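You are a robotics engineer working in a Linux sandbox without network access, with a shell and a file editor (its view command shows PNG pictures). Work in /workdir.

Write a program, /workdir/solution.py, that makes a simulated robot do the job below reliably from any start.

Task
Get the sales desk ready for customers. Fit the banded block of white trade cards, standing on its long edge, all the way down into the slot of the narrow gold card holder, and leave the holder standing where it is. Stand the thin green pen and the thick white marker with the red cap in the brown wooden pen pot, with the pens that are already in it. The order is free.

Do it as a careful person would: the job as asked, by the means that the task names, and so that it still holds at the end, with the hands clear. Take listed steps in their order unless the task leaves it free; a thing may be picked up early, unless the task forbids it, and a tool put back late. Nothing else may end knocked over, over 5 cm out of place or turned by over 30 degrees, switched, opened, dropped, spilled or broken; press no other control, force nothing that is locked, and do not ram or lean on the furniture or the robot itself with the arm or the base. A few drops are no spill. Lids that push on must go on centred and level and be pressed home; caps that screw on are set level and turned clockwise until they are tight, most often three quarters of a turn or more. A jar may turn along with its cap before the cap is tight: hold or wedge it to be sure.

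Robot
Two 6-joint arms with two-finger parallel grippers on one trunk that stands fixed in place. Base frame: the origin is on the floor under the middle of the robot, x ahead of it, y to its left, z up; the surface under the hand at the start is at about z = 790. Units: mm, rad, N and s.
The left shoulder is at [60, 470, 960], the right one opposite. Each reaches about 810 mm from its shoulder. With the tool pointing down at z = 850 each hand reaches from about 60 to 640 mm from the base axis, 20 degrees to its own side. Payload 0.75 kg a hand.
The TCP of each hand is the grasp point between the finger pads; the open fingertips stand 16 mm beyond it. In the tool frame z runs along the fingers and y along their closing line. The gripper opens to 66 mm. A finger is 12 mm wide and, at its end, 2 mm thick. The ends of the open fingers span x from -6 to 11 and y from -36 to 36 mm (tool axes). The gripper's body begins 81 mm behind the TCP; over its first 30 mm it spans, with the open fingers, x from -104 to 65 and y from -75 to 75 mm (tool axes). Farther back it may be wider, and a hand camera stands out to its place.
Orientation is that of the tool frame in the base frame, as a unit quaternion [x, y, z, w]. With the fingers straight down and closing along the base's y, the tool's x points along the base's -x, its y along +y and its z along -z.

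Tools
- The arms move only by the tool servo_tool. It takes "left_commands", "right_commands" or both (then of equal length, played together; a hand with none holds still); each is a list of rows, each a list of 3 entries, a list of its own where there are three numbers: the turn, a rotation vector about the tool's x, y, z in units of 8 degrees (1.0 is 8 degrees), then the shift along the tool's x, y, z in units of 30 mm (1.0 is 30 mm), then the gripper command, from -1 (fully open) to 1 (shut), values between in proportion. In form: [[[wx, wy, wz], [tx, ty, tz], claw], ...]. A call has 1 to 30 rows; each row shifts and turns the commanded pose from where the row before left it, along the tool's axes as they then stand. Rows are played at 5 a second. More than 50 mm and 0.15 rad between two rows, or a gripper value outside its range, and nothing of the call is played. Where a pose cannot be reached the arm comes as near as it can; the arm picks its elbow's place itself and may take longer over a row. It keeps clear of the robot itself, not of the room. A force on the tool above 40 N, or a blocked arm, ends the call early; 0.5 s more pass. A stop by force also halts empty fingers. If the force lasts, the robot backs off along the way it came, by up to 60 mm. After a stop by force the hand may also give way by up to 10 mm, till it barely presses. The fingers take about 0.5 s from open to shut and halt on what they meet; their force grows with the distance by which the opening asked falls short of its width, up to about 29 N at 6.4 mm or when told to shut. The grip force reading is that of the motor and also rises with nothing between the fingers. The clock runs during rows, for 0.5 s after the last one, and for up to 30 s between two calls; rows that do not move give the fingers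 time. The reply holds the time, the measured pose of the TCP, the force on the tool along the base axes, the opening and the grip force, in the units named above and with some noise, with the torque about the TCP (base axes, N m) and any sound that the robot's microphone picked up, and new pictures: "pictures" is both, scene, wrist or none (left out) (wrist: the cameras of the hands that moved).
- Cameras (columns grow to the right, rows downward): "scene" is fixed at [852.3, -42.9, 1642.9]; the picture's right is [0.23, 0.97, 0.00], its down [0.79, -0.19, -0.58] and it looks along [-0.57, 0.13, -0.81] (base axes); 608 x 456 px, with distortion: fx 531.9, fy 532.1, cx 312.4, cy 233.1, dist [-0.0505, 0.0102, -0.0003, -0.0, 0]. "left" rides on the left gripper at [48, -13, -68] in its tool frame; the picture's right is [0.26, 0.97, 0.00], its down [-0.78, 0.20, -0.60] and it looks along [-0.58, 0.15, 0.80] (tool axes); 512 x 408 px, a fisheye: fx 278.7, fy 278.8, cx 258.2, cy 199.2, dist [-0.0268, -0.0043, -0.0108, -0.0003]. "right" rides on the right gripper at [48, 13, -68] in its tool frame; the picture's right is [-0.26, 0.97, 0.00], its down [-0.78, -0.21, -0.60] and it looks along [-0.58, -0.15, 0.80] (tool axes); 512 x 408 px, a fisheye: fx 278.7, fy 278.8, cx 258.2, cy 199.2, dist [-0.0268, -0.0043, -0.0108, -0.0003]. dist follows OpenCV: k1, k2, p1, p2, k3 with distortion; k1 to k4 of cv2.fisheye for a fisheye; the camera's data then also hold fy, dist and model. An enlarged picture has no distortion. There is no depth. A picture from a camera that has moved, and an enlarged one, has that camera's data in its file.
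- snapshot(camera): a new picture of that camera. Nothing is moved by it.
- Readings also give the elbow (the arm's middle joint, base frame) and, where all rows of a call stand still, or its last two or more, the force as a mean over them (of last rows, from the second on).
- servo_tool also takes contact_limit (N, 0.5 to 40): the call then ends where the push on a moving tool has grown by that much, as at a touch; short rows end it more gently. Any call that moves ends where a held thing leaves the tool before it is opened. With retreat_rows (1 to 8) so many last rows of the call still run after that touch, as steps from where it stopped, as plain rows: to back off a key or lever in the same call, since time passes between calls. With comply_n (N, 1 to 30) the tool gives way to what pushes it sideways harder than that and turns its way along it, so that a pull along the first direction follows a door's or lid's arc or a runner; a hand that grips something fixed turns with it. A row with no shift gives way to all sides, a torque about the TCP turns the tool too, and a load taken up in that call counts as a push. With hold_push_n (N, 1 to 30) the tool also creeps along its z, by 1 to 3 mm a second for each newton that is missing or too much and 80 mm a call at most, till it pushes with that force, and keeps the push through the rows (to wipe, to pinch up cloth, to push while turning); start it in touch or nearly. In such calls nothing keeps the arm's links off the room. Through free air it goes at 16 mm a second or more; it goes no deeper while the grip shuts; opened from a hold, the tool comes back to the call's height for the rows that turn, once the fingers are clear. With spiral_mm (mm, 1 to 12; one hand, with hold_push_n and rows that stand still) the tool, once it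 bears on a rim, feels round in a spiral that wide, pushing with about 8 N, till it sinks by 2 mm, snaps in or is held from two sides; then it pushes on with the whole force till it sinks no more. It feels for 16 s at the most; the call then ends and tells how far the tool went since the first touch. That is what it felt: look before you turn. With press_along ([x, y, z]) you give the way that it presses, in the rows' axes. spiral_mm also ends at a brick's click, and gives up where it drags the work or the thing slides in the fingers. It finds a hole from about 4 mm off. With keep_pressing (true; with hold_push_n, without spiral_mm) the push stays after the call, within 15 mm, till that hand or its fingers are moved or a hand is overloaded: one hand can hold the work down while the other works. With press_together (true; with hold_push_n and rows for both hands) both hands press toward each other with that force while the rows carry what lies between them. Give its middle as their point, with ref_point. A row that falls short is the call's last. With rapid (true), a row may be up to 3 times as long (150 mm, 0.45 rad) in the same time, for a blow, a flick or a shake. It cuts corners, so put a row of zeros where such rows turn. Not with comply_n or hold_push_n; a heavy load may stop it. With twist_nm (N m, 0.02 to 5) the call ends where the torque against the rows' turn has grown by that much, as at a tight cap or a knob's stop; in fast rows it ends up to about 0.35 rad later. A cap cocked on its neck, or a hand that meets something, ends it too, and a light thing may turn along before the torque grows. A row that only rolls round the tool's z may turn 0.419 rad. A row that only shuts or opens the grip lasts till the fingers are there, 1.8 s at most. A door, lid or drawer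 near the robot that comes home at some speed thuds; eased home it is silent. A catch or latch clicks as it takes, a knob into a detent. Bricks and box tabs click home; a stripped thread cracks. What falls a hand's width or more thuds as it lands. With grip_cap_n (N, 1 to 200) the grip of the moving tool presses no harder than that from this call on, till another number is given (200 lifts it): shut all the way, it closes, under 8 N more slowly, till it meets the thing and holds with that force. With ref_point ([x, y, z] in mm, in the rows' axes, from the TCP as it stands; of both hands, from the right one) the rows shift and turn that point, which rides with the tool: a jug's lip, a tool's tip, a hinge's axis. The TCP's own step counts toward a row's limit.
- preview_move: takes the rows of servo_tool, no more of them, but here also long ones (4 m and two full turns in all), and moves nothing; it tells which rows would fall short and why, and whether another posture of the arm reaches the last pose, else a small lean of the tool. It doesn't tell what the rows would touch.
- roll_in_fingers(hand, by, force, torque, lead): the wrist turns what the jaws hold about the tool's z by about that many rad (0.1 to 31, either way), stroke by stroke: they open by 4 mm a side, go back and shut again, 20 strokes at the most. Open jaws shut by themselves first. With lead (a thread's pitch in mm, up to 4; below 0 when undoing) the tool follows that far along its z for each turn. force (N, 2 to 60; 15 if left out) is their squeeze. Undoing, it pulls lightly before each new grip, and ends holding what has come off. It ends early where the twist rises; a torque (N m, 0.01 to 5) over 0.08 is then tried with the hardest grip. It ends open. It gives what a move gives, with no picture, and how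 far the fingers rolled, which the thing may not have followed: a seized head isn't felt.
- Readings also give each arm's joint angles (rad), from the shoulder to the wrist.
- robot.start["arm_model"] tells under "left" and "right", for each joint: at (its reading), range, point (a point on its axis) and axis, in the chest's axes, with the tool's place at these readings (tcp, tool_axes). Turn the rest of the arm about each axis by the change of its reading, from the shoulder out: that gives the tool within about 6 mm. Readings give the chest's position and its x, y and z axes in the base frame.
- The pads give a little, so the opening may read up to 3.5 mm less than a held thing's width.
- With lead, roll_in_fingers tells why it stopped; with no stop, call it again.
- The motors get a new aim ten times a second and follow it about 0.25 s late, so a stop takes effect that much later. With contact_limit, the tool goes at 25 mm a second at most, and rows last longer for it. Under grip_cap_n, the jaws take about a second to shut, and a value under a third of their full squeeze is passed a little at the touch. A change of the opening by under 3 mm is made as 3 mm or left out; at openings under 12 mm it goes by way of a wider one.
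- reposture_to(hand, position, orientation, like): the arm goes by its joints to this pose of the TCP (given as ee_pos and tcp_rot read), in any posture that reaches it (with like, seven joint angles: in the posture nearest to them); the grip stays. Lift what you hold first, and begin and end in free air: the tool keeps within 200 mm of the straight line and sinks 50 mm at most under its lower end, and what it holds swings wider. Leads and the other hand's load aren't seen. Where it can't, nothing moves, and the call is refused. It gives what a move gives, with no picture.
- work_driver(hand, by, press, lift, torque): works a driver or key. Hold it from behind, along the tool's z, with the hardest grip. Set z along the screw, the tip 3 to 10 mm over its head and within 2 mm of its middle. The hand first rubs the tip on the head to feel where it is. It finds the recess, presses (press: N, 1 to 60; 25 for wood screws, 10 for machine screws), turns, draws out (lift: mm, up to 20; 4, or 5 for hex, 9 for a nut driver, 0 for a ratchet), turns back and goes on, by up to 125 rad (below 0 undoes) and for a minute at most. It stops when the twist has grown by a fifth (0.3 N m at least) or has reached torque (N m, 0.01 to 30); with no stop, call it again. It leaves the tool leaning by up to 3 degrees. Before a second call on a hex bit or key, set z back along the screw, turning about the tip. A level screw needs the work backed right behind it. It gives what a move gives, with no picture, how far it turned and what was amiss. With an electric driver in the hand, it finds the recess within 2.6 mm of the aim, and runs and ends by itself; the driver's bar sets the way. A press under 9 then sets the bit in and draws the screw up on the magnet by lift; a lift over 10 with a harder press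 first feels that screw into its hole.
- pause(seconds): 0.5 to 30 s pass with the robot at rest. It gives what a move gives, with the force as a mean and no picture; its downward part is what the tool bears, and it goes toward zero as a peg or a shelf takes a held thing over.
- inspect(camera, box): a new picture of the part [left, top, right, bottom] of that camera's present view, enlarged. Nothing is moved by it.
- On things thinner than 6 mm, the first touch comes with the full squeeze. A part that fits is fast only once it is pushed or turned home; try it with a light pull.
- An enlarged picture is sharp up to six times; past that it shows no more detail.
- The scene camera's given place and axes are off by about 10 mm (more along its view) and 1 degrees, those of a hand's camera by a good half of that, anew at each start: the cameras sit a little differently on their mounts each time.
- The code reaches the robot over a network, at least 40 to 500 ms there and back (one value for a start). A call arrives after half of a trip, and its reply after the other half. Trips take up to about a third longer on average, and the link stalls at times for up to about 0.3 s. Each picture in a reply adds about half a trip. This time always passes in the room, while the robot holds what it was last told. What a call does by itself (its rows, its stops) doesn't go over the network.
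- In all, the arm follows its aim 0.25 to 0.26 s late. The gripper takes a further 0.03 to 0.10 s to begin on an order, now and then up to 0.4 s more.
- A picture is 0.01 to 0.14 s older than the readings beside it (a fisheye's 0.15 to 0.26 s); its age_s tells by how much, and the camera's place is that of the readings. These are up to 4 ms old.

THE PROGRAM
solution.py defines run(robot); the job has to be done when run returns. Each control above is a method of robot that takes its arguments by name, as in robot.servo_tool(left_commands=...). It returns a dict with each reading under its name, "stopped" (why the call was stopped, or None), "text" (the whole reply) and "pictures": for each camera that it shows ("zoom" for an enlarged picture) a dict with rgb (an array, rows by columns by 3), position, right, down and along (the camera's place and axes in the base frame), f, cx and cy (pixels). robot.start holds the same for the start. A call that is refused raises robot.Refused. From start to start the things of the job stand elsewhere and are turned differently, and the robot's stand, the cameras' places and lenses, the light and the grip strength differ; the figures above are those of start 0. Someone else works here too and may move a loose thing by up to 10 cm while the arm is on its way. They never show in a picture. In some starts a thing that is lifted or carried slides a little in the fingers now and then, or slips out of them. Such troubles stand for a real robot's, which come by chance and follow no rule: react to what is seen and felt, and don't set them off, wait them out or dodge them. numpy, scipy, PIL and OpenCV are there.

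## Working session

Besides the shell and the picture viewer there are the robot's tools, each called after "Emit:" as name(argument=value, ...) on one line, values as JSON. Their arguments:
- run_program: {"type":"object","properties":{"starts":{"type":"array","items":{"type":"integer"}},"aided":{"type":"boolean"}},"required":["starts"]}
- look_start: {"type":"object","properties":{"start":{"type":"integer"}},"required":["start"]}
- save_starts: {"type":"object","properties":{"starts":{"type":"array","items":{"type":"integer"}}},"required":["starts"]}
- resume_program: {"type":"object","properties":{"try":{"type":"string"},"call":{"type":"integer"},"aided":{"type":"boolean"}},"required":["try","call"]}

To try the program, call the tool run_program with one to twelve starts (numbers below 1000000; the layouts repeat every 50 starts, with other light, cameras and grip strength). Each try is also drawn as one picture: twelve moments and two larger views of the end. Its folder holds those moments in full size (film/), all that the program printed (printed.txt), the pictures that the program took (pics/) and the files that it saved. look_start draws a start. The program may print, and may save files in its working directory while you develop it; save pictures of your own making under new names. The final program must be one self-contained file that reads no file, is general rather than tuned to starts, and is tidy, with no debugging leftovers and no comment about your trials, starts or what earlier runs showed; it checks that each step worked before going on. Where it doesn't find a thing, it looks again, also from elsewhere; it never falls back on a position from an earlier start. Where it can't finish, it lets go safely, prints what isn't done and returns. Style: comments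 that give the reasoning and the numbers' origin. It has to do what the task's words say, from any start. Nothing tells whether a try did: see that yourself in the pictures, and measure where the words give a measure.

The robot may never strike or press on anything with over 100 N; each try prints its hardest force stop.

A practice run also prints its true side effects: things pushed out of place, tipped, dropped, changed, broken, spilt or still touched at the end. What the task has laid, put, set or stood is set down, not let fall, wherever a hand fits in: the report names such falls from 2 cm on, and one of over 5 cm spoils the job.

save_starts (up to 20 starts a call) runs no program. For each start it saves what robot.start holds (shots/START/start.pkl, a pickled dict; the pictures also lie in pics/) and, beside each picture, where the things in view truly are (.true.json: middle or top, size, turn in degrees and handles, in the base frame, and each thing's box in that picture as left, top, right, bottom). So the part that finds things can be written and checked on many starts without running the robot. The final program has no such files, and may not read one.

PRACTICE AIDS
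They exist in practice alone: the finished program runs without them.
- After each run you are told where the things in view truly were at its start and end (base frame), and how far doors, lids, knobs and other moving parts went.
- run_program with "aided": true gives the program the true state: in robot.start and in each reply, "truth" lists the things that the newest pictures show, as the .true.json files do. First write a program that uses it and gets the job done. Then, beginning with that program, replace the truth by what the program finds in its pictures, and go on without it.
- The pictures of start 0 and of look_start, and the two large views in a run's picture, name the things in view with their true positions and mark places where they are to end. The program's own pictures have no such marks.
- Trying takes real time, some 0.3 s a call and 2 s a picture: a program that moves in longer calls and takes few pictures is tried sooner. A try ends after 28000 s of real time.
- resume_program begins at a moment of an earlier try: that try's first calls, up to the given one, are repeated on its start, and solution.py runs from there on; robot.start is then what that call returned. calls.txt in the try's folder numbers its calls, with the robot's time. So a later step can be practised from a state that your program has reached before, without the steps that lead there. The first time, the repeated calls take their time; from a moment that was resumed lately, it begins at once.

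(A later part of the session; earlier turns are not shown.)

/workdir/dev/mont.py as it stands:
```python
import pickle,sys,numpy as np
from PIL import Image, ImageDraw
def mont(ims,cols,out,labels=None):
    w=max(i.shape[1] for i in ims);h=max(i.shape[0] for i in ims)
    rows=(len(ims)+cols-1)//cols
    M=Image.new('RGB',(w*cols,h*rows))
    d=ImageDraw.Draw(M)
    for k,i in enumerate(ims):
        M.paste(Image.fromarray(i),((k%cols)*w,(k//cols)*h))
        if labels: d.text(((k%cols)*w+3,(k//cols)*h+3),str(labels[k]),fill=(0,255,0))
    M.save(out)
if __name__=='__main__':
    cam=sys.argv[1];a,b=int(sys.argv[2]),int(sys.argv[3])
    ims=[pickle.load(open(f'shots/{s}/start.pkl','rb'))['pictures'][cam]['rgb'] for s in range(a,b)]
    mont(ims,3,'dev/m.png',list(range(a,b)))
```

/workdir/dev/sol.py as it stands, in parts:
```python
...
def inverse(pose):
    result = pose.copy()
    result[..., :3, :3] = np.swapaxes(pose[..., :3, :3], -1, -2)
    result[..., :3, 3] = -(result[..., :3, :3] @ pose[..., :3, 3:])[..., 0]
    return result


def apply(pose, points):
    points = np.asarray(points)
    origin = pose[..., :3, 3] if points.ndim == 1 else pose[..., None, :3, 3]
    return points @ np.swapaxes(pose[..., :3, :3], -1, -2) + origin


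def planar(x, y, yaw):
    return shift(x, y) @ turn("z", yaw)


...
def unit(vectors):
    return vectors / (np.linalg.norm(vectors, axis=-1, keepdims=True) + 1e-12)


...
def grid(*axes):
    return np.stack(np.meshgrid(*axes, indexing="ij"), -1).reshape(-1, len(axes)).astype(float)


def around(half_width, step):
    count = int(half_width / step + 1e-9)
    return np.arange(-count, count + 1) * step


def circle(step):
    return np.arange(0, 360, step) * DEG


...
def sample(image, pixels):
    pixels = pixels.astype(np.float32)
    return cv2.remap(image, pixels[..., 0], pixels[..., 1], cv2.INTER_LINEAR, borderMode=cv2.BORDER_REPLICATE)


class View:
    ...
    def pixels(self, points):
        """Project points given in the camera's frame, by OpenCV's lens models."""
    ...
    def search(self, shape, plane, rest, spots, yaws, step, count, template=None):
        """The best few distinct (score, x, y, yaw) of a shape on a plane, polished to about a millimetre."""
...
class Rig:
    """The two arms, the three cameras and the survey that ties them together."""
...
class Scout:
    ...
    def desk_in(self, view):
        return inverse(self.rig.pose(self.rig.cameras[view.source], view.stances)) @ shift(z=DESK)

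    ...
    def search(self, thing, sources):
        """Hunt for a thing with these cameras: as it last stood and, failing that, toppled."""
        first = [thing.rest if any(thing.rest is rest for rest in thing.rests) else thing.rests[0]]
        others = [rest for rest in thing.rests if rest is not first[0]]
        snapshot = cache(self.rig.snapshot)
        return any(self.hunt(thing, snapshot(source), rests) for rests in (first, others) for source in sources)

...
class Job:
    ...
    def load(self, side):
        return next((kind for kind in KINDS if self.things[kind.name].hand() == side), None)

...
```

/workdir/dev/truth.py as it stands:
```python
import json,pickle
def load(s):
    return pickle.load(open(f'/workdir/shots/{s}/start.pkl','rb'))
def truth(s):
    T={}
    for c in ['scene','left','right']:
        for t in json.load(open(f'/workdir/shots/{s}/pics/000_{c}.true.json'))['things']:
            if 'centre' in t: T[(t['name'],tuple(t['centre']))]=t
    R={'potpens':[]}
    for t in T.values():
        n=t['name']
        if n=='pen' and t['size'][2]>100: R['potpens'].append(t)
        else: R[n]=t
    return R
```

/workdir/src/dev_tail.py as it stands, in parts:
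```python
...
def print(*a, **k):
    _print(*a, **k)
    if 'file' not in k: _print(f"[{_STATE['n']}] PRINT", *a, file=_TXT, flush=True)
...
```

```bash
cd /workdir; cat src/80_job.py
```

```text
# ---------------------------------------------------------------------------------------------------
# The job
# ---------------------------------------------------------------------------------------------------

# Where an idle hand waits and watches: on its own side, over everything on the desk, short of the monitor.
WAITING = {"left": (290, 360, 1040), "right": (290, -360, 1040)}
CAMERAS = ("scene", *SIDES)


class Job:
    def __init__(self, robot):
        self.rig = Rig(robot)
        self.scout, self.survey, self.arms = Scout(self.rig), self.rig.survey, self.rig.arms
        self.things = self.scout.things
        self.random = np.random.default_rng(0)
        self.widths = {}  # across which each thing was last gripped
        self.seats = {}  # the pose of each thing that has been put home, in the frame of its home

    # Getting about

    def load(self, side):
        return next((kind for kind in KINDS if self.things[kind.name].hand() == side), None)

    def obstacles(self, side, careful):
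        """All that a hand has to keep off: the other arm too and, if careful, the height of any lost thing."""
        other = self.arms[OTHER[side]]
        _, _, elbow, _, wrist, _, tool = other.chain.frames(other.posture())
        obstacles = self.scout.obstacles() + [rod_obstacle(*apply(tool, [[-15, 0, -70], [-15, 0, -130]]), 100),
                                              rod_obstacle(wrist[:3, 3], elbow[:3, 3], 60)]
        heights = [160 if name == "pot" else 60 for name, thing in self.things.items() if not thing.frame]
        if careful and heights:
            obstacles.append(block_obstacle(shift(z=DESK), box((0, 900), (-900, 900), (0, max(heights)))))
        return obstacles

    def go(self, side, posture, careful=True):
        arm, load = self.arms[side], self.load(side)
        balls = hand_balls(arm.gap())
        if load:
            balls = np.vstack([balls, carried(self.survey.local(self.things[load.name].frame), load.balls)])
        if abs(arm.posture() - posture).max() > 3 * DEG:
            arm.travel(find_route(arm, posture, balls, self.obstacles(side, careful)))

    def mount(self, side):
        return self.survey.local(self.rig.cameras[side])

    def wait(self, side, target=DESK_MIDDLE):
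        """Take a hand to its waiting place, with `target` in the part of its view that the fingers leave."""
        arm = self.arms[side]
        yaw, pitch = grid(around(120, 5) * DEG, np.arange(0, 70, 5) * DEG).T
        tools = shift(*WAITING[side]) @ turn("z", yaw) @ turn("y", np.pi - pitch)
        postures, costs = arm.chain.solve(tools)
        sights = unit(apply(inverse(tools @ self.mount(side)), target))
        costs = 0.05 * costs[:, 0] + np.linalg.norm(sights - unit(np.array([0, -0.25, 1])), axis=1)
        if abs(arm.posture() - postures[costs.argmin(), 0]).max() > 8 * DEG:
            self.go(side, postures[costs.argmin(), 0])
        if arm.claw > -1 and not self.load(side):
            arm.grip(OPEN)

    def viewpoints(self, side, target, nearest, farthest):
        """Random clear postures from which a hand's camera has a point in the free part of its view."""
        count, uniform = 1500, self.random.uniform
        tools = (turn("z", uniform(-np.pi, np.pi, count)) @ turn("y", np.pi + uniform(-0.7, 1.0, count))
                 @ turn("x", uniform(-0.5, 0.5, count)))
        sights = unit(np.c_[uniform(-0.2, 0.2, count), uniform(-0.45, -0.05, count), np.ones(count)])
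        sights = apply(self.mount(side), sights * uniform(nearest, farthest, (count, 1)))
        tools[:, :3, 3] = target - np.einsum("nij,nj->ni", tools[:, :3, :3], sights)
        postures, costs = self.arms[side].chain.solve(tools)
        keep = (costs[:, 0] < 2) & (abs(postures[:, 0, 3]) < 1.3) & (tools[:, 2, 3] > DESK + 105)
        gaps = clearance(tools[keep], hand_balls(OPEN) + [0, 0, 0, 15], self.obstacles(side, True))
        return postures[keep, 0][gaps > 35][:80]

    # Surveying

    def study(self, thing, sides, farthest, worth):
        """Measure a thing from the posture of these hands that is worth the most, if any is worth anything."""
        self.find(thing)
        target = apply(self.scout.pose(thing.name), thing.shape.middle)
        best, best_worth = None, 0
        for side in sides:
            arm = self.arms[side]
            for posture in self.viewpoints(side, target, 150 + thing.shape.radius / 2, farthest):
                stances = {**self.rig.stances(), side: Stance(posture - arm.error(), arm.play)}
                value = worth(side, stances) * self.scout.exposed(side, thing, stances)[0] ** 3
                value /= 4 + np.linalg.norm(posture - arm.posture())
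                if value > best_worth:
                    best, best_worth = (side, posture), value
        if best is None:
            return None
        side, posture = best
        self.wait(OTHER[side])
        self.go(side, posture)
        result = self.scout.measure(thing, side)
        if result is False and not self.scout.measure(thing, "scene"):
            thing.frame = None
        return bool(result)

    def calibrate(self, side):
        """Learn an arm's errors from four views of the holder, those that the survey is least sure about."""
        holder, seen = self.things["holder"], 0

        def doubt(side, stances):
            return np.linalg.norm(self.survey.expect(self.rig.cameras[side], holder.frame, stances)[1][3:])

        self.wait(OTHER[side])
        for _ in range(7):
            if seen < 4 and self.study(holder, [side], 330, doubt):
                seen += 1
                if self.things["cards"].frame:
                    self.scout.measure(self.things["cards"], side)

    def study_pot(self):
        """Look into the pot from all sides that promise to show 12 degrees or more of a gap between its pens."""
        def gain(side, stances):
            return max(self.scout.pot_doubts @ self.scout.against_desk(side, stances) - 4, 0)

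        for _ in range(4):
            if self.study(self.things["pot"], SIDES, 520, gain) is None:
                break

    def find(self, thing):
        """Search for a lost thing: with the fixed camera, from the waiting places, then from close by."""
        if thing.frame:
            return
        for side in SIDES:
            self.wait(side)
        if self.scout.search(thing, CAMERAS):
            return
        for y, x in itertools.product((250, 60, -130, -330), (400, 570)):
            side = "left" if y > 0 else "right"
            side = OTHER[side] if self.load(side) else side
            self.wait(OTHER[side])
            postures = self.viewpoints(side, np.array([x, y, DESK]), 280, 380)
            if len(postures):
                self.go(side, postures[abs(postures - self.arms[side].posture()).sum(1).argmin()])
                if self.scout.search(thing, [side]):
                    return
        raise Setback(f"can't find the {thing.name}")

    def confirm(self, thing, sources):
        """Measure a thing with these cameras. If it has been moved, they search for it."""
        results = [self.scout.measure(thing, source) for source in sources]
        return any(results) or False in results and self.scout.search(thing, sources)

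    def prepare(self):
        """Find the things, and learn the errors of each arm by looking at the holder from many sides."""
        for side in SIDES:
            self.scout.measure_fingers(side)
        for thing in self.things.values():
            self.scout.hunt(thing, self.rig.first_views["scene"], thing.rests[:1])
        for side in SIDES:
            self.wait(side)
        self.scout.wide_views += [self.rig.snapshot(side) for side in SIDES]
        self.scout.find_monitor()
        for name in ("pot", "holder"):
            self.find(self.things[name])
        for side in SIDES:
            self.calibrate(side)
            self.scout.find_monitor()

    # Picking and putting

    def planner(self, kind):
        self.find(self.things[kind.home])
        return Planner(kind, self.survey.chains, self.scout.obstacles(kind.name), self.scout.pose(kind.home),
                       self.scout.free_spots())

    def pick(self, kind):
        thing = self.things[kind.name]
        # Someone may have moved a thing since it was last seen.
        for other in self.things.values():
            if other.frame and other.name not in self.seats:
                self.confirm(other, ["scene"])
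        for name in ("holder", "pot"):
            self.find(self.things[name])
        if kind.home == "pot":
            self.study_pot()
        for _ in range(4):
            self.find(thing)
            before = self.scout.pose(kind.name)
            plan = self.planner(kind).pick(before)
            side, arm = plan.pick.side, self.arms[plan.pick.side]
            self.wait(OTHER[side], self.scout.pose(kind.home)[:3, 3] if plan.last else plan.put.tool[:3, 3])
            self.go(side, plan.pick.posture, careful=False)
            if not (self.confirm(thing, [side]) or thing.frame and self.confirm(thing, ["scene", OTHER[side]])):
                thing.frame = None
                continue
            distance, angle = apart(before, self.scout.pose(kind.name))
            if distance < 10 and angle < 6 * DEG:
                break
        else:
            raise Setback(f"can't catch up with the {kind.name}")
        tool = self.scout.pose(kind.name) @ inverse(before) @ plan.pick.tool
        arm.grip(plan.width + PICK_ROOM)
        arm.settle(shift(z=PICK_HEIGHT - 8) @ tool, 4)
        arm.lower(tool)
        if arm.miss(tool) > 3.5 or arm.above(tool) < -3.5:
            arm.slide(shift(z=15) @ tool)
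            arm.lower(tool)
        arm.relax()
        arm.grip(0)
        # The fingers centre the thing and square it to themselves; only its place between them is as it lay.
        offset = untwist(inverse(arm.pose()) @ tool)
        self.widths[kind.name] = plan.width
        self.take(thing, side, twist(offset * [0, 1, 0, 1, 0, 1]) @ inverse(plan.grasp))
        self.check_grip(thing)
        arm.slide(shift(z=PICK_HEIGHT) @ arm.pose())
        return plan

    def take(self, thing, side, pose):
        """From now on the thing rides on a hand, free to slide and turn between the fingertips."""
        self.scout.expect(thing, pose, turn("x", np.pi / 2) @ shift(-3, 0, -10) @ pose, 4, 3, side, loose=2)

    def is_gripped(self, thing):
        # The pads give, so the opening may read up to 3.5 mm less than the width.
        return -4.5 < self.arms[thing.hand()].gap() - self.widths[thing.name] < 3

    def check_grip(self, thing):
        if not self.is_gripped(thing):
            raise Setback(f"the fingers have lost the {thing.name}")

    def measure_held(self, thing):
        """The grasp as it is now: the thing may have slid since it was last seen."""
        self.check_grip(thing)
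        side = thing.hand()
        self.take(thing, side, self.survey.local(thing.frame))
        if not any([self.scout.measure(thing, source) for source in (side, "scene", OTHER[side])]):
            raise Setback(f"can't see the {thing.name} in the fingers")
        return inverse(self.survey.local(thing.frame))

    def put(self, kind, plan=None):
        """Bring the thing in the hand home, or to a stop on the way."""
        thing, home = self.things[kind.name], self.things[kind.home]
        side, width = thing.hand(), self.widths[kind.name]
        arm, grasp = self.arms[side], inverse(self.survey.local(thing.frame))
        move, last = (plan.put, plan.last) if plan else (None, None)
        for _ in range(4):
            if move is None:
                move, last = self.planner(kind).onward(side, grasp, width, ANY_TILT)
                if not np.isfinite(move.cost):
                    raise Setback(f"there is no place for the {kind.name}")
            base = self.scout.pose(kind.home) if last else np.eye(4)
            place = inverse(base) @ move.tool @ inverse(grasp)
            self.go(side, move.posture, careful=False)
            self.check_grip(thing)
            if last and not self.confirm(home, ["scene", OTHER[side]]):
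                home.frame = None
                raise Setback(f"can't see the {kind.home}")
            grasp = self.measure_held(thing)
            base = self.scout.pose(kind.home) if last else base
            distance, angle = apart(move.tool, base @ place @ grasp)
            if distance < 12 and angle < 5 * DEG:
                break
            move = None
        else:
            raise Setback(f"can't hold the {kind.name} steady")
        arm.settle(shift(z=move.height) @ base @ place @ grasp, 3)
        if last:
            # Just outside the opening, look once more.
            arm.lower(shift(z=kind.entry) @ base @ place @ grasp)
            grasp = self.measure_held(thing)
            base = self.scout.pose(kind.home)
            arm.settle(shift(z=kind.entry) @ base @ place @ grasp, 1.5)
        arm.lower(base @ place @ grasp)
        self.check_grip(thing)
        self.let_go(kind, last)

    def let_go(self, kind, at_home):
        thing = self.things[kind.name]
        arm, pose = self.arms[thing.hand()], self.scout.pose(kind.name)
        arm.relax()
        arm.grip(self.widths[kind.name] + (RELEASE_ROOM if at_home else PICK_ROOM))
        if at_home:
            self.seats[kind.name] = inverse(self.scout.pose(kind.home)) @ pose
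            self.expect_at_home(kind)
        else:
            rest = kind.nearest_rest(pose)
            plane = pose @ inverse(rest)
            yaw = np.arctan2(plane[1, 0], plane[0, 0])
            self.scout.expect(thing, shift(z=DESK) @ planar(*pose[:2, 3], yaw) @ rest, rest, 5, 4)
        arm.slide(arm.pose() @ shift(z=-45))
        arm.slide(shift(z=30) @ arm.pose(), 10)

    # Checking

    def expect_at_home(self, kind):
        pose = self.scout.pose(kind.home) @ self.seats[kind.name]
        self.scout.expect(self.things[kind.name], pose, shift(*-pose[:3, 3]) @ pose, 3, 4, loose=10)

    def is_home(self, kind):
        """Look whether a thing that was put home is there. If not, it is marked as still to be done."""
        if kind.name not in self.seats:
            return False
        thing, home = self.things[kind.name], self.things[kind.home]
        for side in SIDES:
            self.wait(side, apply(self.scout.pose(kind.home), home.shape.middle))
        if kind.home == "pot":
            self.scout.pot_doubts[:] = 1  # the pens in it may have shifted
        if not self.confirm(home, CAMERAS):
            home.frame = None
            self.find(home)
        self.expect_at_home(kind)
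        if kind.home == "pot":
            # Only an end sticks out, too little for an edge fit.
            glimpses = [self.scout.glimpse(thing, source, 21, 0.08) for source in CAMERAS]
            seen = any(glimpse and glimpse.quality > 0.4 for glimpse in glimpses)
        else:
            seen = any([self.scout.measure(thing, source) for source in CAMERAS])
        if not seen and not self.scout.search(thing, CAMERAS):
            print(f"The {kind.name}: let go in the {kind.home}, but not seen there or anywhere else.")
            self.expect_at_home(kind)
        if not kind.is_seated(inverse(self.scout.pose(kind.home)) @ self.scout.pose(kind.name)):
            del self.seats[kind.name]
        return kind.name in self.seats

    def recover(self):
        """After a setback: forget what has left the fingers, and lift the hands out of any tight place."""
        self.rig.call("pause", seconds=1.0)
        for side, arm in self.arms.items():
            load = self.load(side)
            if load and not self.is_gripped(self.things[load.name]):
                self.things[load.name].frame = load = None
            if not load and arm.claw > 0.9:
                arm.grip(max(arm.gap(), 15) + RELEASE_ROOM)
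            lowest = self.scout.pose(load.name)[2, 3] - SHAPES[load.name].radius if load else arm.pose()[2, 3]
            pot = self.things["pot"].frame
            in_pot = pot and np.linalg.norm((self.scout.pose("pot") - arm.pose())[:2, 3]) < 70
            if lowest < DESK + (160 if in_pot else 50):
                arm.slide(shift(z=DESK + (165 if in_pot else 60) - lowest) @ arm.pose())

    def attempt(self, step, *arguments):
        """Run a step. A setback is reported and recovered from, as far as that works."""
        try:
            step(*arguments)
            return True
        except Setback as setback:
            print(f"Setback: {setback}.")
        for _ in range(2):
            try:
                self.recover()
                break
            except Setback as setback:
                print(f"Setback while backing off: {setback}.")
        return False

    def advance(self, kind):
        """One move of a thing, toward its home or into it."""
        self.put(kind, None if self.things[kind.name].hand() else self.pick(kind))
        self.is_home(kind)

    def set_aside(self, kind):
        """Put down what can't be brought home: on a free part of the desk, or else right where it is."""
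        thing = self.things[kind.name]
        side, grasp = thing.hand(), inverse(self.survey.local(thing.frame))
        move = self.planner(kind).stop(side, grasp, self.widths[kind.name], ANY_TILT)
        if np.isfinite(move.cost):
            self.go(side, move.posture, careful=False)
        arm = self.arms[side]
        lowest = apply(self.scout.pose(kind.name), thing.shape.corners)[:, 2].min()
        with suppress(Setback):  # if it is held up, it rests on something
            arm.lower(shift(z=DESK + 2 - lowest) @ arm.pose())
        self.let_go(kind, False)

    def work(self):
        any(self.attempt(self.prepare) for _ in range(3))
        # A second round redoes what has failed or what later work has undone.
        for _ in range(2):
            for kind in KINDS:
                for _ in range(6):
                    if kind.name not in self.seats:
                        self.attempt(self.advance, kind)
                if self.things[kind.name].hand():
                    self.attempt(self.set_aside, kind)
            for kind in KINDS[:-1]:
                self.attempt(self.is_home, kind)
            if len(self.seats) == len(KINDS):
                break
        for side in SIDES:
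            self.attempt(self.wait, side)
        for kind in KINDS:
            print(f"The {kind.name}: {'' if kind.name in self.seats else 'NOT '}in the {kind.home}.")


def run(robot):
    Job(robot).work()
```

```bash
cd /workdir; cat dev/t23.py; echo ------; cat dev/t24.py; echo ------; cat dev/fake.py; echo -----; cat src/dev_tail.py; cat dev/build.sh
```

```text
"""desk masks and first hunts on the saved starts"""
import sys,time;sys.path.insert(0,'/workdir/dev')
from sol import *
from truth import *
from mont import mont
np.set_printoptions(precision=2,suppress=True,linewidth=200)
NAMES={'holder':'card holder','pot':'pen pot','cards':'banded trade cards','pen':'pen','marker':'marker pen'}
class R:
    Refused=Exception
    def __init__(s,n): s.start=load(n)
ims=[]
for n in range(int(sys.argv[1]),int(sys.argv[2])):
    rig=Rig(R(n));sc=Scout(rig);T=truth(n)
    for side in SIDES: sc.measure_fingers(side)
    top=sc.desk_top();im=np.dstack([sc.bare_desk()*120]*3)
    ix=((top-[200,-560])/5).astype(int);im[ix[:,0],ix[:,1],2]=200
    for x,y in ((sc.free_spots()[0]-[200,-560])/5).astype(int): im[x,y]=(0,255,0)
    o=f'{n}';v=rig.first_views['scene'];plane=sc.desk_in(v)
    for name,th in sc.things.items():
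        if NAMES[name] not in T: o+=f' {name} -';continue
        c=np.array(T[NAMES[name]]['centre'][:2]);x,y=((c-[200,-560])/5).astype(int);im[x-1:x+2,y-1:y+2]=(255,0,0)
        t0=time.time();spots=v.likely(th.shape,plane,th.rests[0],top)
        f=v.search(th.shape,plane,th.rests[0],spots,[0.] if name=='pot' else circle(10),5,5) if len(spots) else []
        k=[i for i,s in enumerate(f) if np.hypot(*(s[1:3]-c))<60]
        o+=f' | {name} '+(f'#{k[0]} {f[k[0]][0]:.2f}' if k else 'NONE')+f' o{max([s[0] for s in f if np.hypot(*(s[1:3]-c))>60],default=0):.2f} {time.time()-t0:.1f}s'
    print(o,flush=True);ims.append(cv2.resize(im[::-1,::-1],None,fx=1.5,fy=1.5,interpolation=cv2.INTER_NEAREST))
mont(ims,6,'/workdir/dev/m.png',[str(i) for i in range(int(sys.argv[1]),int(sys.argv[2]))])
------
import sys,time;sys.path.insert(0,'/workdir/dev')
from sol import *
from truth import *
from mont import mont
class R:
    Refused=Exception
    def __init__(s,n): s.start=load(n)
ims=[]
for n in map(int,sys.argv[2:]):
    rig=Rig(R(n));v=rig.first_views['scene']
    c=[x for x in json.load(open(f'/workdir/shots/{n}/pics/000_scene.true.json'))['things'] if x['name']==sys.argv[1] and x['size'][2]<100][0]
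    b=[v_ for k,v_ in c.items() if 'box' in k][0];x,y=int((b[0]+b[2])/2),int((b[1]+b[3])/2)
    cut=lambda a:cv2.resize(np.pad(a,((50,50),(50,50),(0,0)))[y+15:y+85,x+15:x+85],None,fx=4,fy=4,interpolation=cv2.INTER_NEAREST)
    k=[PAINT[p] for p in (('band','desk','white') if 'cards' in sys.argv[1] else ('dark','green','desk'))]
    ims+=[cut(v.rgb),cut((np.dstack(v.colours[k])*2.5).astype(np.uint8))]
mont(ims,6,'/workdir/dev/m.png',[str(i) for i in sys.argv[2:] for _ in (0,1)])
------
"""Smoke test: a kinematic robot which always shows the start pictures."""
import sys,os;sys.path.insert(0,'/workdir');sys.path.insert(0,'/workdir/dev');os.makedirs('/tmp/fk',exist_ok=True);os.chdir('/tmp/fk')
import solution as S, numpy as np, cv2
from truth import *
class R:
    class Refused(Exception):pass
    def __init__(s,n):
        s.start=load(n);s.st={k:v for k,v in s.start.items() if k!='pictures'};s.ch={a:S.Chain(a,s.start) for a in S.SIDES};s.n=0
        s.aim={a:S.from_quaternion(s.st[a+'_tcp_rot'],s.st[a+'_ee_pos']) for a in S.SIDES}
    def rep(s,**k): return dict(s.st,stopped=None,**k)
    def pause(s,seconds): return s.rep()
    def snapshot(s,camera): return s.rep(pictures={camera:s.start['pictures'][camera]})
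    def inspect(s,camera,box):
        p=dict(s.start['pictures'][camera]);k=4;l,t,r,b=box
        p['rgb']=cv2.resize(p['rgb'][t:b,l:r],None,fx=k,fy=k,interpolation=cv2.INTER_CUBIC);p['f']*=k;p['fy']*=k;p['cx']=(p['cx']-l+.5)*k-.5;p['cy']=(p['cy']-t+.5)*k-.5
        return dict(pictures={'zoom':p})
    def servo_tool(s,**k):
        for a in S.SIDES:
            for w,t,c in k.get(a+'_commands',[]):
                assert np.linalg.norm(w)*8*S.DEG<.15 and np.linalg.norm(t)*30<50,(w,t)
                s.aim[a]=s.aim[a]@S.twist(np.r_[np.array(w)*8*S.DEG,np.array(t)*30])
                q=s.ch[a].nearest(s.aim[a],np.array(s.st[a+'_joint angles'])[S.Chain.REAL]);s.st[a+'_joint angles']=list(np.insert(q,2,0))
                s.st[a+'_ee_pos']=list(s.aim[a][:3,3]);s.st[a+'_tcp_rot']=S.to_quaternion(s.aim[a]);s.st[a+'_finger_gap']=33*(1-c)
        return s.rep()
S.run(R(int(sys.argv[1])))
-----


# ======================= practice only =======================
import os, pickle, signal, sys, time, traceback
np.set_printoptions(precision=1, suppress=True, linewidth=200)
_NAMES = {'holder': 'card holder', 'pot': 'pen pot', 'cards': 'banded trade cards', 'pen': 'pen', 'marker': 'marker pen'}
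_LOG, _T0, _TXT = [], time.time(), open('dev.txt', 'w')
_STATE = {'n': 0, 'ov': 0, 'truth': None, 't': 0}
def _say(*a):
    print(f"[{_STATE['n']} {_STATE['t']:.0f}s]", *a, file=_TXT, flush=True)
class _Stop(BaseException):
    pass
class _Spy:
    def __init__(s, robot):
        s._r, s.start, s.Refused = robot, robot.start, robot.Refused
        _LOG.append(('start', {}, s._pack(robot.start)))
    def _pack(s, r):
        r = dict(r)
        r['pictures'] = {k: {**p, 'rgb': cv2.imencode('.png', p['rgb'])[1]} for k, p in (r.get('pictures') or {}).items()}
        return r
    def __getattr__(s, name):
        def f(**k):
            _STATE['n'] += 1
            if _STATE['n'] > 1500 or time.time() - _T0 > 3000: raise _Stop()
            try: r = getattr(s._r, name)(**k)
            except s.Refused as e:
                _LOG.append((name, k, str(e))); _say('REFUSED', name, e); raise
            _LOG.append((name, k, s._pack(r)))
            _STATE['t'] = r.get('t', _STATE['t'])
            if r.get('truth') and r.get('pictures'): _STATE['truth'] = r['truth']
            if r.get('stopped'): _say('STOPPED', name, r['stopped'])
            return r
        return f
def _true(name):
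    for t in _STATE['truth'] or []:
        if t['name'] == _NAMES[name] and 'centre' in t and not (name == 'pen' and t['size'][2] > 145 and t['size'][1] < 11.5): return t
def _wrapm(cls, name, after):
    old = getattr(cls, name)
    def new(self, *a, **k):
        r = old(self, *a, **k); after(self, r, *a, **k); return r
    setattr(cls, name, new)
_LAST = {}
def _glimpse(self, g, thing, source, reach=None, least=0.3):
    _LAST.clear(); _LAST['g'] = g
    if g and least < 0.2: _measure(self, 'glimpse', thing, source)
_wrapm(Scout, 'glimpse', _glimpse)
_wrapm(Scout, 'outline', lambda s, r, t, g, e, sg: _LAST.update(fit=r, sg=sg[3:].max()))
def _measure(self, r, thing, source, **k):
    g, fit, txt = _LAST.get('g'), _LAST.get('fit'), ''
    if g is None: return _say(f'{thing.name}/{source} hidden')
    view = g.view
    _STATE['ov'] += 1
    im = view.rgb.astype(np.uint8).copy()
    P = fit.pose if fit else self.survey.relate(self.rig.cameras[source], thing.frame, view.stances)[0] @ inverse(thing.rest) @ planar(*g.move) @ thing.rest
    for x, y in view.pixels(apply(P, thing.shape.edges(inverse(P)[:3, 3])[0])):
        if abs(x) < 2000 and abs(y) < 2000: cv2.circle(im, (int(x * 16), int(y * 16)), 10, (0, 255, 255) if fit else (255, 0, 255), -1, cv2.LINE_AA, 4)
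    if fit: txt = f"sg {_LAST['sg']:.1f} sh {fit.share:.2f} n {fit.count}"
    if r is True:
        s = self.survey.sightings[-1]; m = self.survey.residual(s)[0]; P = self.pose(thing.name); c = apply(P, thing.shape.middle)
        txt += f' res {m @ s.weight @ m:.0f} f{thing.frame.block.start} at {c.round()} yaw {np.degrees(np.arctan2(P[1, 0], P[0, 0])):.0f}'
        t = _true(thing.name)
        if t: txt += f" err {c - t['centre']}"
        if thing.name == 'pot':
            for p in view.pixels(apply(fit.pose, POT_PENS[self.pot_doubts == 0, 3])): cv2.circle(im, (int(p[0]), int(p[1])), 1, (0, 255, 0), -1)
    os.makedirs('ov', exist_ok=True); cv2.imwrite(f"ov/{_STATE['ov']:03d}.jpg", im[..., ::-1])
    _say(f"#{_STATE['ov']} {thing.name}/{source}", r, f'q {g.quality:.2f}/{g.weakest:.2f}/{g.exposed:.2f} mv {np.hypot(*g.move[:2]):.0f},{g.move[2] / DEG:.0f}', txt)
_wrapm(Scout, 'measure', lambda s, r, t, src, **k: _measure(s, r, t, src))
def _runs(s):
    a = np.round(np.degrees(np.arctan2(*s.pot_pens()[:, 1, 1::-1].T))).astype(int) % 360
    return ' '.join(f'{g[0]}-{g[-1]}' for g in np.split(a, np.flatnonzero(np.diff(a) > 3) + 1) if len(g))
_wrapm(Job, 'study_pot', lambda s, r: _say('POTPENS', _runs(s.scout), 'doubt', s.scout.pot_doubts.sum()))
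_wrapm(Job, 'let_go', lambda s, r, k, h: _say('LET GO', k.name, h and untwist(s.seats[k.name])[3:]))
_wrapm(Job, 'is_home', lambda s, r, k: s.things[k.name].frame and _say('IS_HOME', k.name, r, (inverse(s.scout.pose(k.home)) @ s.scout.pose(k.name))[:3, 3]))
_wrapm(Scout, 'find_monitor', lambda s, r: _say('MONITOR', s.monitor[:2, 3], s.things['pot'].frame and (s.monitor - s.pose('pot'))[:2, 3] - [117, -450]))
_wrapm(Arm, 'slide', lambda s, r, t, *a: _STATE.setdefault('miss', []).append(f'{s.miss(t):.1f}/{s.above(t):.0f}'))
_wrapm(Planner, 'onward', lambda s, r, *a: len(a[3]) > 1 and r[0].tool is not None and _say('ONWARD', r[1], _desc(r[0])))
def _desc(m):
    R = m.tool[:3, :3]
    return f"{m.side[0]} {m.cost:.1f} p{m.tool[:3, 3].round()} tilt{np.degrees(np.arccos(-R[2, 2])):.0f} hd{np.degrees(np.arctan2(R[1, 2], R[0, 2])):.0f} q{np.degrees(m.posture[3:]).round()}"
_wrapm(Planner, 'pick', lambda s, r, *a, **k: _say('PLAN', s.kind.name, f'{r.cost:.1f}', _desc(r.pick), '| HOME' if r.last else '| relay', _desc(r.put)))
_wrapm(Arm, 'lower', lambda s, r, t: _say('lowered', s.side, (s.pose() - t)[:3, 3], f'{apart(s.pose(), t)[1] / DEG:.1f}deg F', s.rig.reply[s.side + '_ft_force'], 'misses', *_STATE.pop('miss', [])))
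_wrapm(Arm, 'grip', lambda s, r, g: g < 60 and _say('grip', s.side, f'{g:.0f} ->', s.gap()))
_wrapm(Scout, 'hunt', lambda s, r, t, v, *a: r or _say('hunt failed', t.name, v.source))
_wrapm(Job, 'prepare', lambda s, r: _say('PREPARED', 'spots', len(s.scout.free_spots()[0]),
       *[f'\n   {a} off {s.survey.values[s.survey.offsets[a]] / DEG} mount {s.mount(a)[:3, 3]}' for a in SIDES]))
_print = print
def print(*a, **k):
    _print(*a, **k)
    if 'file' not in k: _print(f"[{_STATE['n']}] PRINT", *a, file=_TXT, flush=True)
_run = run
def run(robot):
    def alarm(*a): raise _Stop()
    try: signal.signal(signal.SIGALRM, alarm); signal.alarm(3300)
    except Exception as e: _say('no alarm', e)
    try: _run(_Spy(robot))
    except BaseException:
        _say(traceback.format_exc()); _print('EXCEPTION', traceback.format_exc()[-400:])
    finally:
        _say('END real', round(time.time() - _T0), 'cpu', round(time.process_time()), 'MB', __import__('resource').getrusage(0).ru_maxrss // 1024)
        pickle.dump(_LOG, open('log.pkl', 'wb'))
#!/bin/bash
cd /workdir
cat src/[0-9]*.py > dev/sol.py
if [ "$1" = dev ]; then cat dev/sol.py src/dev_tail.py ${2:+src/$2} > solution.py; elif [ "$1" = final ]; then cp dev/sol.py solution.py; fi
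python3 -m py_compile dev/sol.py
```

```bash
cd /workdir; export OMP_NUM_THREADS=1; timeout 120 python3 dev/t24.py "banded trade cards" 1 17 21 26 29 6 22 9 0 3; ls -la dev/m.png
```

```text
-rw-r--r-- 1 agent agent 169605 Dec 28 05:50 dev/m.png
```

View /workdir/dev/m.png

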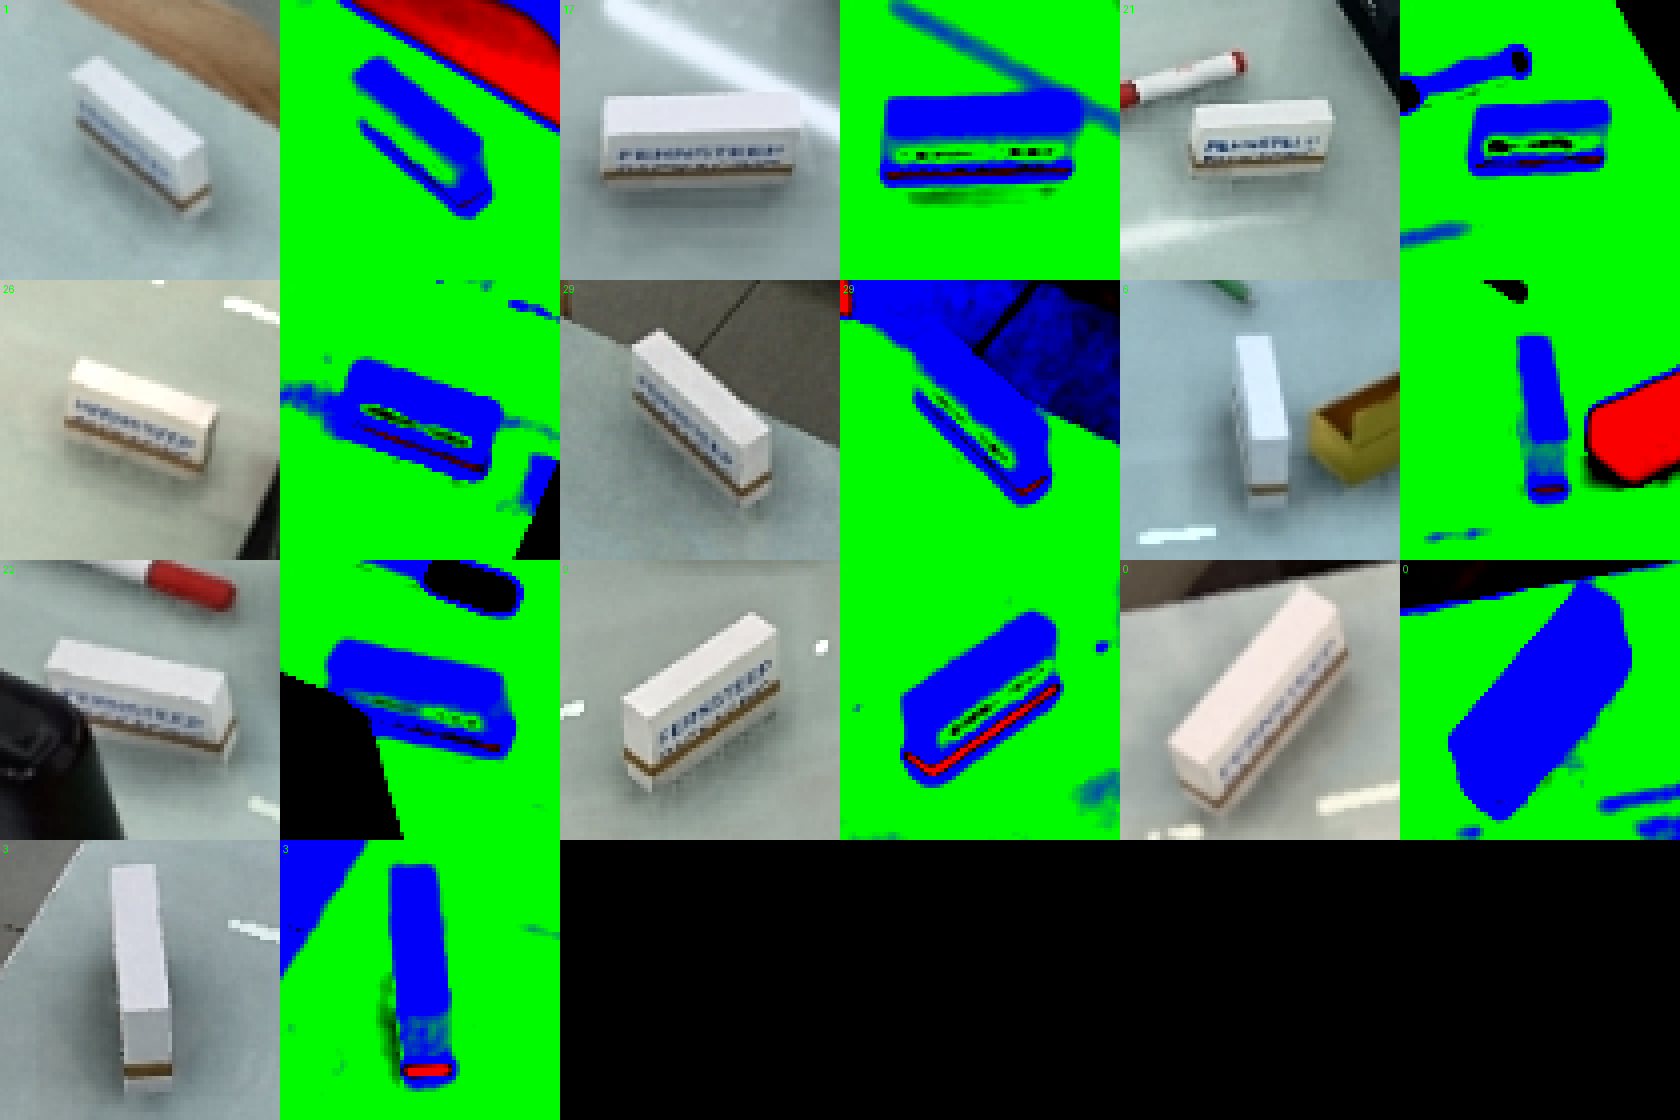

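```bash
cd /workdir; cat dev/truth.py; cat > dev/t25.py <<'E'
"""pixel statistics on the cards' band / print / top in the first scene views"""
import sys,time;sys.path.insert(0,'/workdir/dev')
from sol import *
from truth import *
np.set_printoptions(precision=2,suppress=True,linewidth=200)
class R:
    Refused=Exception
    def __init__(s,n): s.start=load(n)
for n in range(int(sys.argv[1]),int(sys.argv[2])):
    rig=Rig(R(n));sc=Scout(rig);T=truth(n);v=rig.first_views['scene'];plane=sc.desk_in(v)
    if 'banded trade cards' not in T: continue
    c=np.array(T['banded trade cards']['centre'][:2]);th=sc.things['cards']
    f=v.search(th.shape,plane,th.rests[0],grid(around(45,3),around(45,3))+c,circle(10),3,3)[0]
    P=plane@planar(*f[1:])@th.rests[0];eye=inverse(P)[:3,3];s=np.sign(eye[1])
    desk=rig.desk_colours['scene'].astype(np.float32)
    logs=np.log((cv2.GaussianBlur(v.rgb.astype(np.float32),(0,0),0.7)+10)/(desk+10))
    o=f'{n} {f[0]:.2f} view {unit(eye)}'
    prof=[]
    for z in np.arange(-27,28,1.5):
        l=np.median(sample(logs,v.pixels(apply(P,grid(around(30,3),[10*s],[z])))[None])[0],axis=0);prof.append([l.max(),l[0]-l[1],l[1]-l[2]])
    prof=np.array(prof);i=(prof[:,1]+prof[:,2]).argmax();j=prof[:,2].argmin()
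    l=np.median(sample(logs,v.pixels(apply(P,grid(around(30,3),[0],[27])))[None])[0],axis=0)
    print(o,'band',prof[i],'print',prof[j],'top',np.array([l.max(),l[0]-l[1],l[1]-l[2]]))
E
export OMP_NUM_THREADS=1; timeout 400 python3 dev/t25.py 0 30
```

```text
import json,pickle
def load(s):
    return pickle.load(open(f'/workdir/shots/{s}/start.pkl','rb'))
def truth(s):
    T={}
    for c in ['scene','left','right']:
        for t in json.load(open(f'/workdir/shots/{s}/pics/000_{c}.true.json'))['things']:
            if 'centre' in t: T[(t['name'],tuple(t['centre']))]=t
    R={'potpens':[]}
    for t in T.values():
        n=t['name']
        if n=='pen' and t['size'][2]>100: R['potpens'].append(t)
        else: R[n]=t
    return R
0 0.61 view [-0.31 -0.39  0.87] band [-0.3   0.15  0.06] print [-0.1   0.05 -0.08] top [ 0.26  0.08 -0.04]
1 0.25 view [ 0.61 -0.3   0.73] band [-0.41  0.08  0.03] print [-0.17  0.01 -0.08] top [ 0.27  0.08 -0.02]
2 0.79 view [ 0.47 -0.57  0.67] band [-0.39  0.24  0.28] print [ 0.18  0.06 -0.01] top [ 0.31  0.07 -0.02]
3 0.69 view [-0.7   0.04  0.71] band [-0.36  0.06  0.02] print [ 0.13  0.07 -0.02] top [ 0.33  0.09 -0.03]
4 0.69 view [-0.43 -0.5   0.76] band [-0.48  0.18  0.18] print [ 0.22  0.07 -0.03] top [ 0.32  0.08 -0.04]
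5 0.64 view [-0.57 -0.17  0.81] band [-0.18  0.06  0.02] print [ 0.33  0.08 -0.03] top [ 0.36  0.09 -0.03]
6 0.47 view [ 0.75 -0.08  0.65] band [-0.16  0.05  0.02] print [ 0.18  0.06 -0.02] top [ 0.36  0.08 -0.01]
7 0.68 view [-0.39 -0.53  0.75] band [-0.55  0.17  0.2 ] print [ 0.19  0.07 -0.02] top [ 0.31  0.08 -0.03]
8 0.67 view [ 0.69 -0.1   0.72] band [ 0.3   0.09 -0.02] print [-0.06  0.05 -0.03] top [ 0.34  0.1  -0.01]
9 0.50 view [0.51 0.5  0.7 ] band [-0.46  0.21  0.29] print [-0.11 -0.01 -0.12] top [ 0.38  0.09 -0.04]
10 0.55 view [ 0.77 -0.09  0.64] band [ 0.34  0.08 -0.04] print [ 0.16  0.06 -0.05] top [ 0.36  0.08 -0.03]
11 0.67 view [ 0.63 -0.2   0.75] band [-0.16  0.07  0.02] print [ 0.27  0.08 -0.03] top [ 0.39  0.08 -0.03]
12 0.69 view [ 0.72 -0.32  0.61] band [-0.47  0.15  0.14] print [ 0.23  0.07 -0.03] top [ 0.36  0.08 -0.04]
13 0.59 view [ 0.12 -0.7   0.7 ] band [-0.38  0.28  0.44] print [ 0.02 -0.09 -0.24] top [ 0.38  0.07 -0.03]
14 0.74 view [-0.3  -0.67  0.68] band [-0.46  0.25  0.36] print [ 0.16  0.06 -0.03] top [ 0.28  0.07 -0.04]
15 0.68 view [ 0.49 -0.34  0.8 ] band [-0.36  0.13  0.09] print [ 0.23  0.07 -0.02] top [ 0.31  0.08 -0.03]
16 0.64 view [ 0.42 -0.42  0.8 ] band [-0.44  0.19  0.15] print [ 0.25  0.09 -0.03] top [ 0.37  0.09 -0.03]
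17 0.23 view [0.11 0.49 0.87] band [-0.53  0.17  0.15] print [-0.23 -0.01 -0.12] top [ 0.36  0.08 -0.04]
18 0.53 view [ 0.56 -0.17  0.81] band [-0.21  0.05  0.03] print [ 0.29  0.07 -0.05] top [ 0.3   0.07 -0.06]
19 0.75 view [0.56 0.64 0.53] band [-0.47  0.25  0.35] print [ 0.22  0.08 -0.03] top [ 0.33  0.08 -0.03]
20 0.42 view [0.4  0.54 0.74] band [-0.41  0.2   0.16] print [-0.05  0.01 -0.13] top [ 0.39  0.09 -0.03]
21 0.16 view [-0.19 -0.66  0.73] band [-0.37  0.14  0.13] print [-0.16 -0.03 -0.14] top [ 0.28  0.08 -0.03]
22 0.45 view [-0.37  0.5   0.78] band [-0.53  0.16  0.11] print [-0.13  0.03 -0.12] top [ 0.31  0.09 -0.03]
23 0.60 view [0.46 0.44 0.77] band [-0.35  0.17  0.16] print [ 0.24  0.07 -0.03] top [ 0.33  0.08 -0.04]
24 0.62 view [ 0.77 -0.04  0.64] band [-0.1   0.05 -0.  ] print [ 0.12  0.08 -0.03] top [ 0.36  0.09 -0.04]
25 0.57 view [-0.75  0.05  0.66] band [ 0.23  0.06 -0.03] print [ 0.05  0.05 -0.04] top [ 0.36  0.08 -0.04]
26 0.32 view [-0.18  0.66  0.73] band [-0.49  0.18  0.14] print [-0.19  0.   -0.14] top [ 0.29  0.04 -0.05]
27 0.68 view [-0.55 -0.43  0.72] band [-0.31  0.17  0.15] print [ 0.24  0.07 -0.03] top [ 0.35  0.08 -0.03]
28 0.58 view [ 0.42 -0.64  0.65] band [-0.44  0.26  0.3 ] print [-0.1  -0.01 -0.17] top [ 0.36  0.08 -0.04]
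29 0.33 view [ 0.63 -0.06  0.78] band [-0.5   0.11  0.08] print [ 0.3   0.08 -0.03] top [-0.52  0.11  0.07]
```

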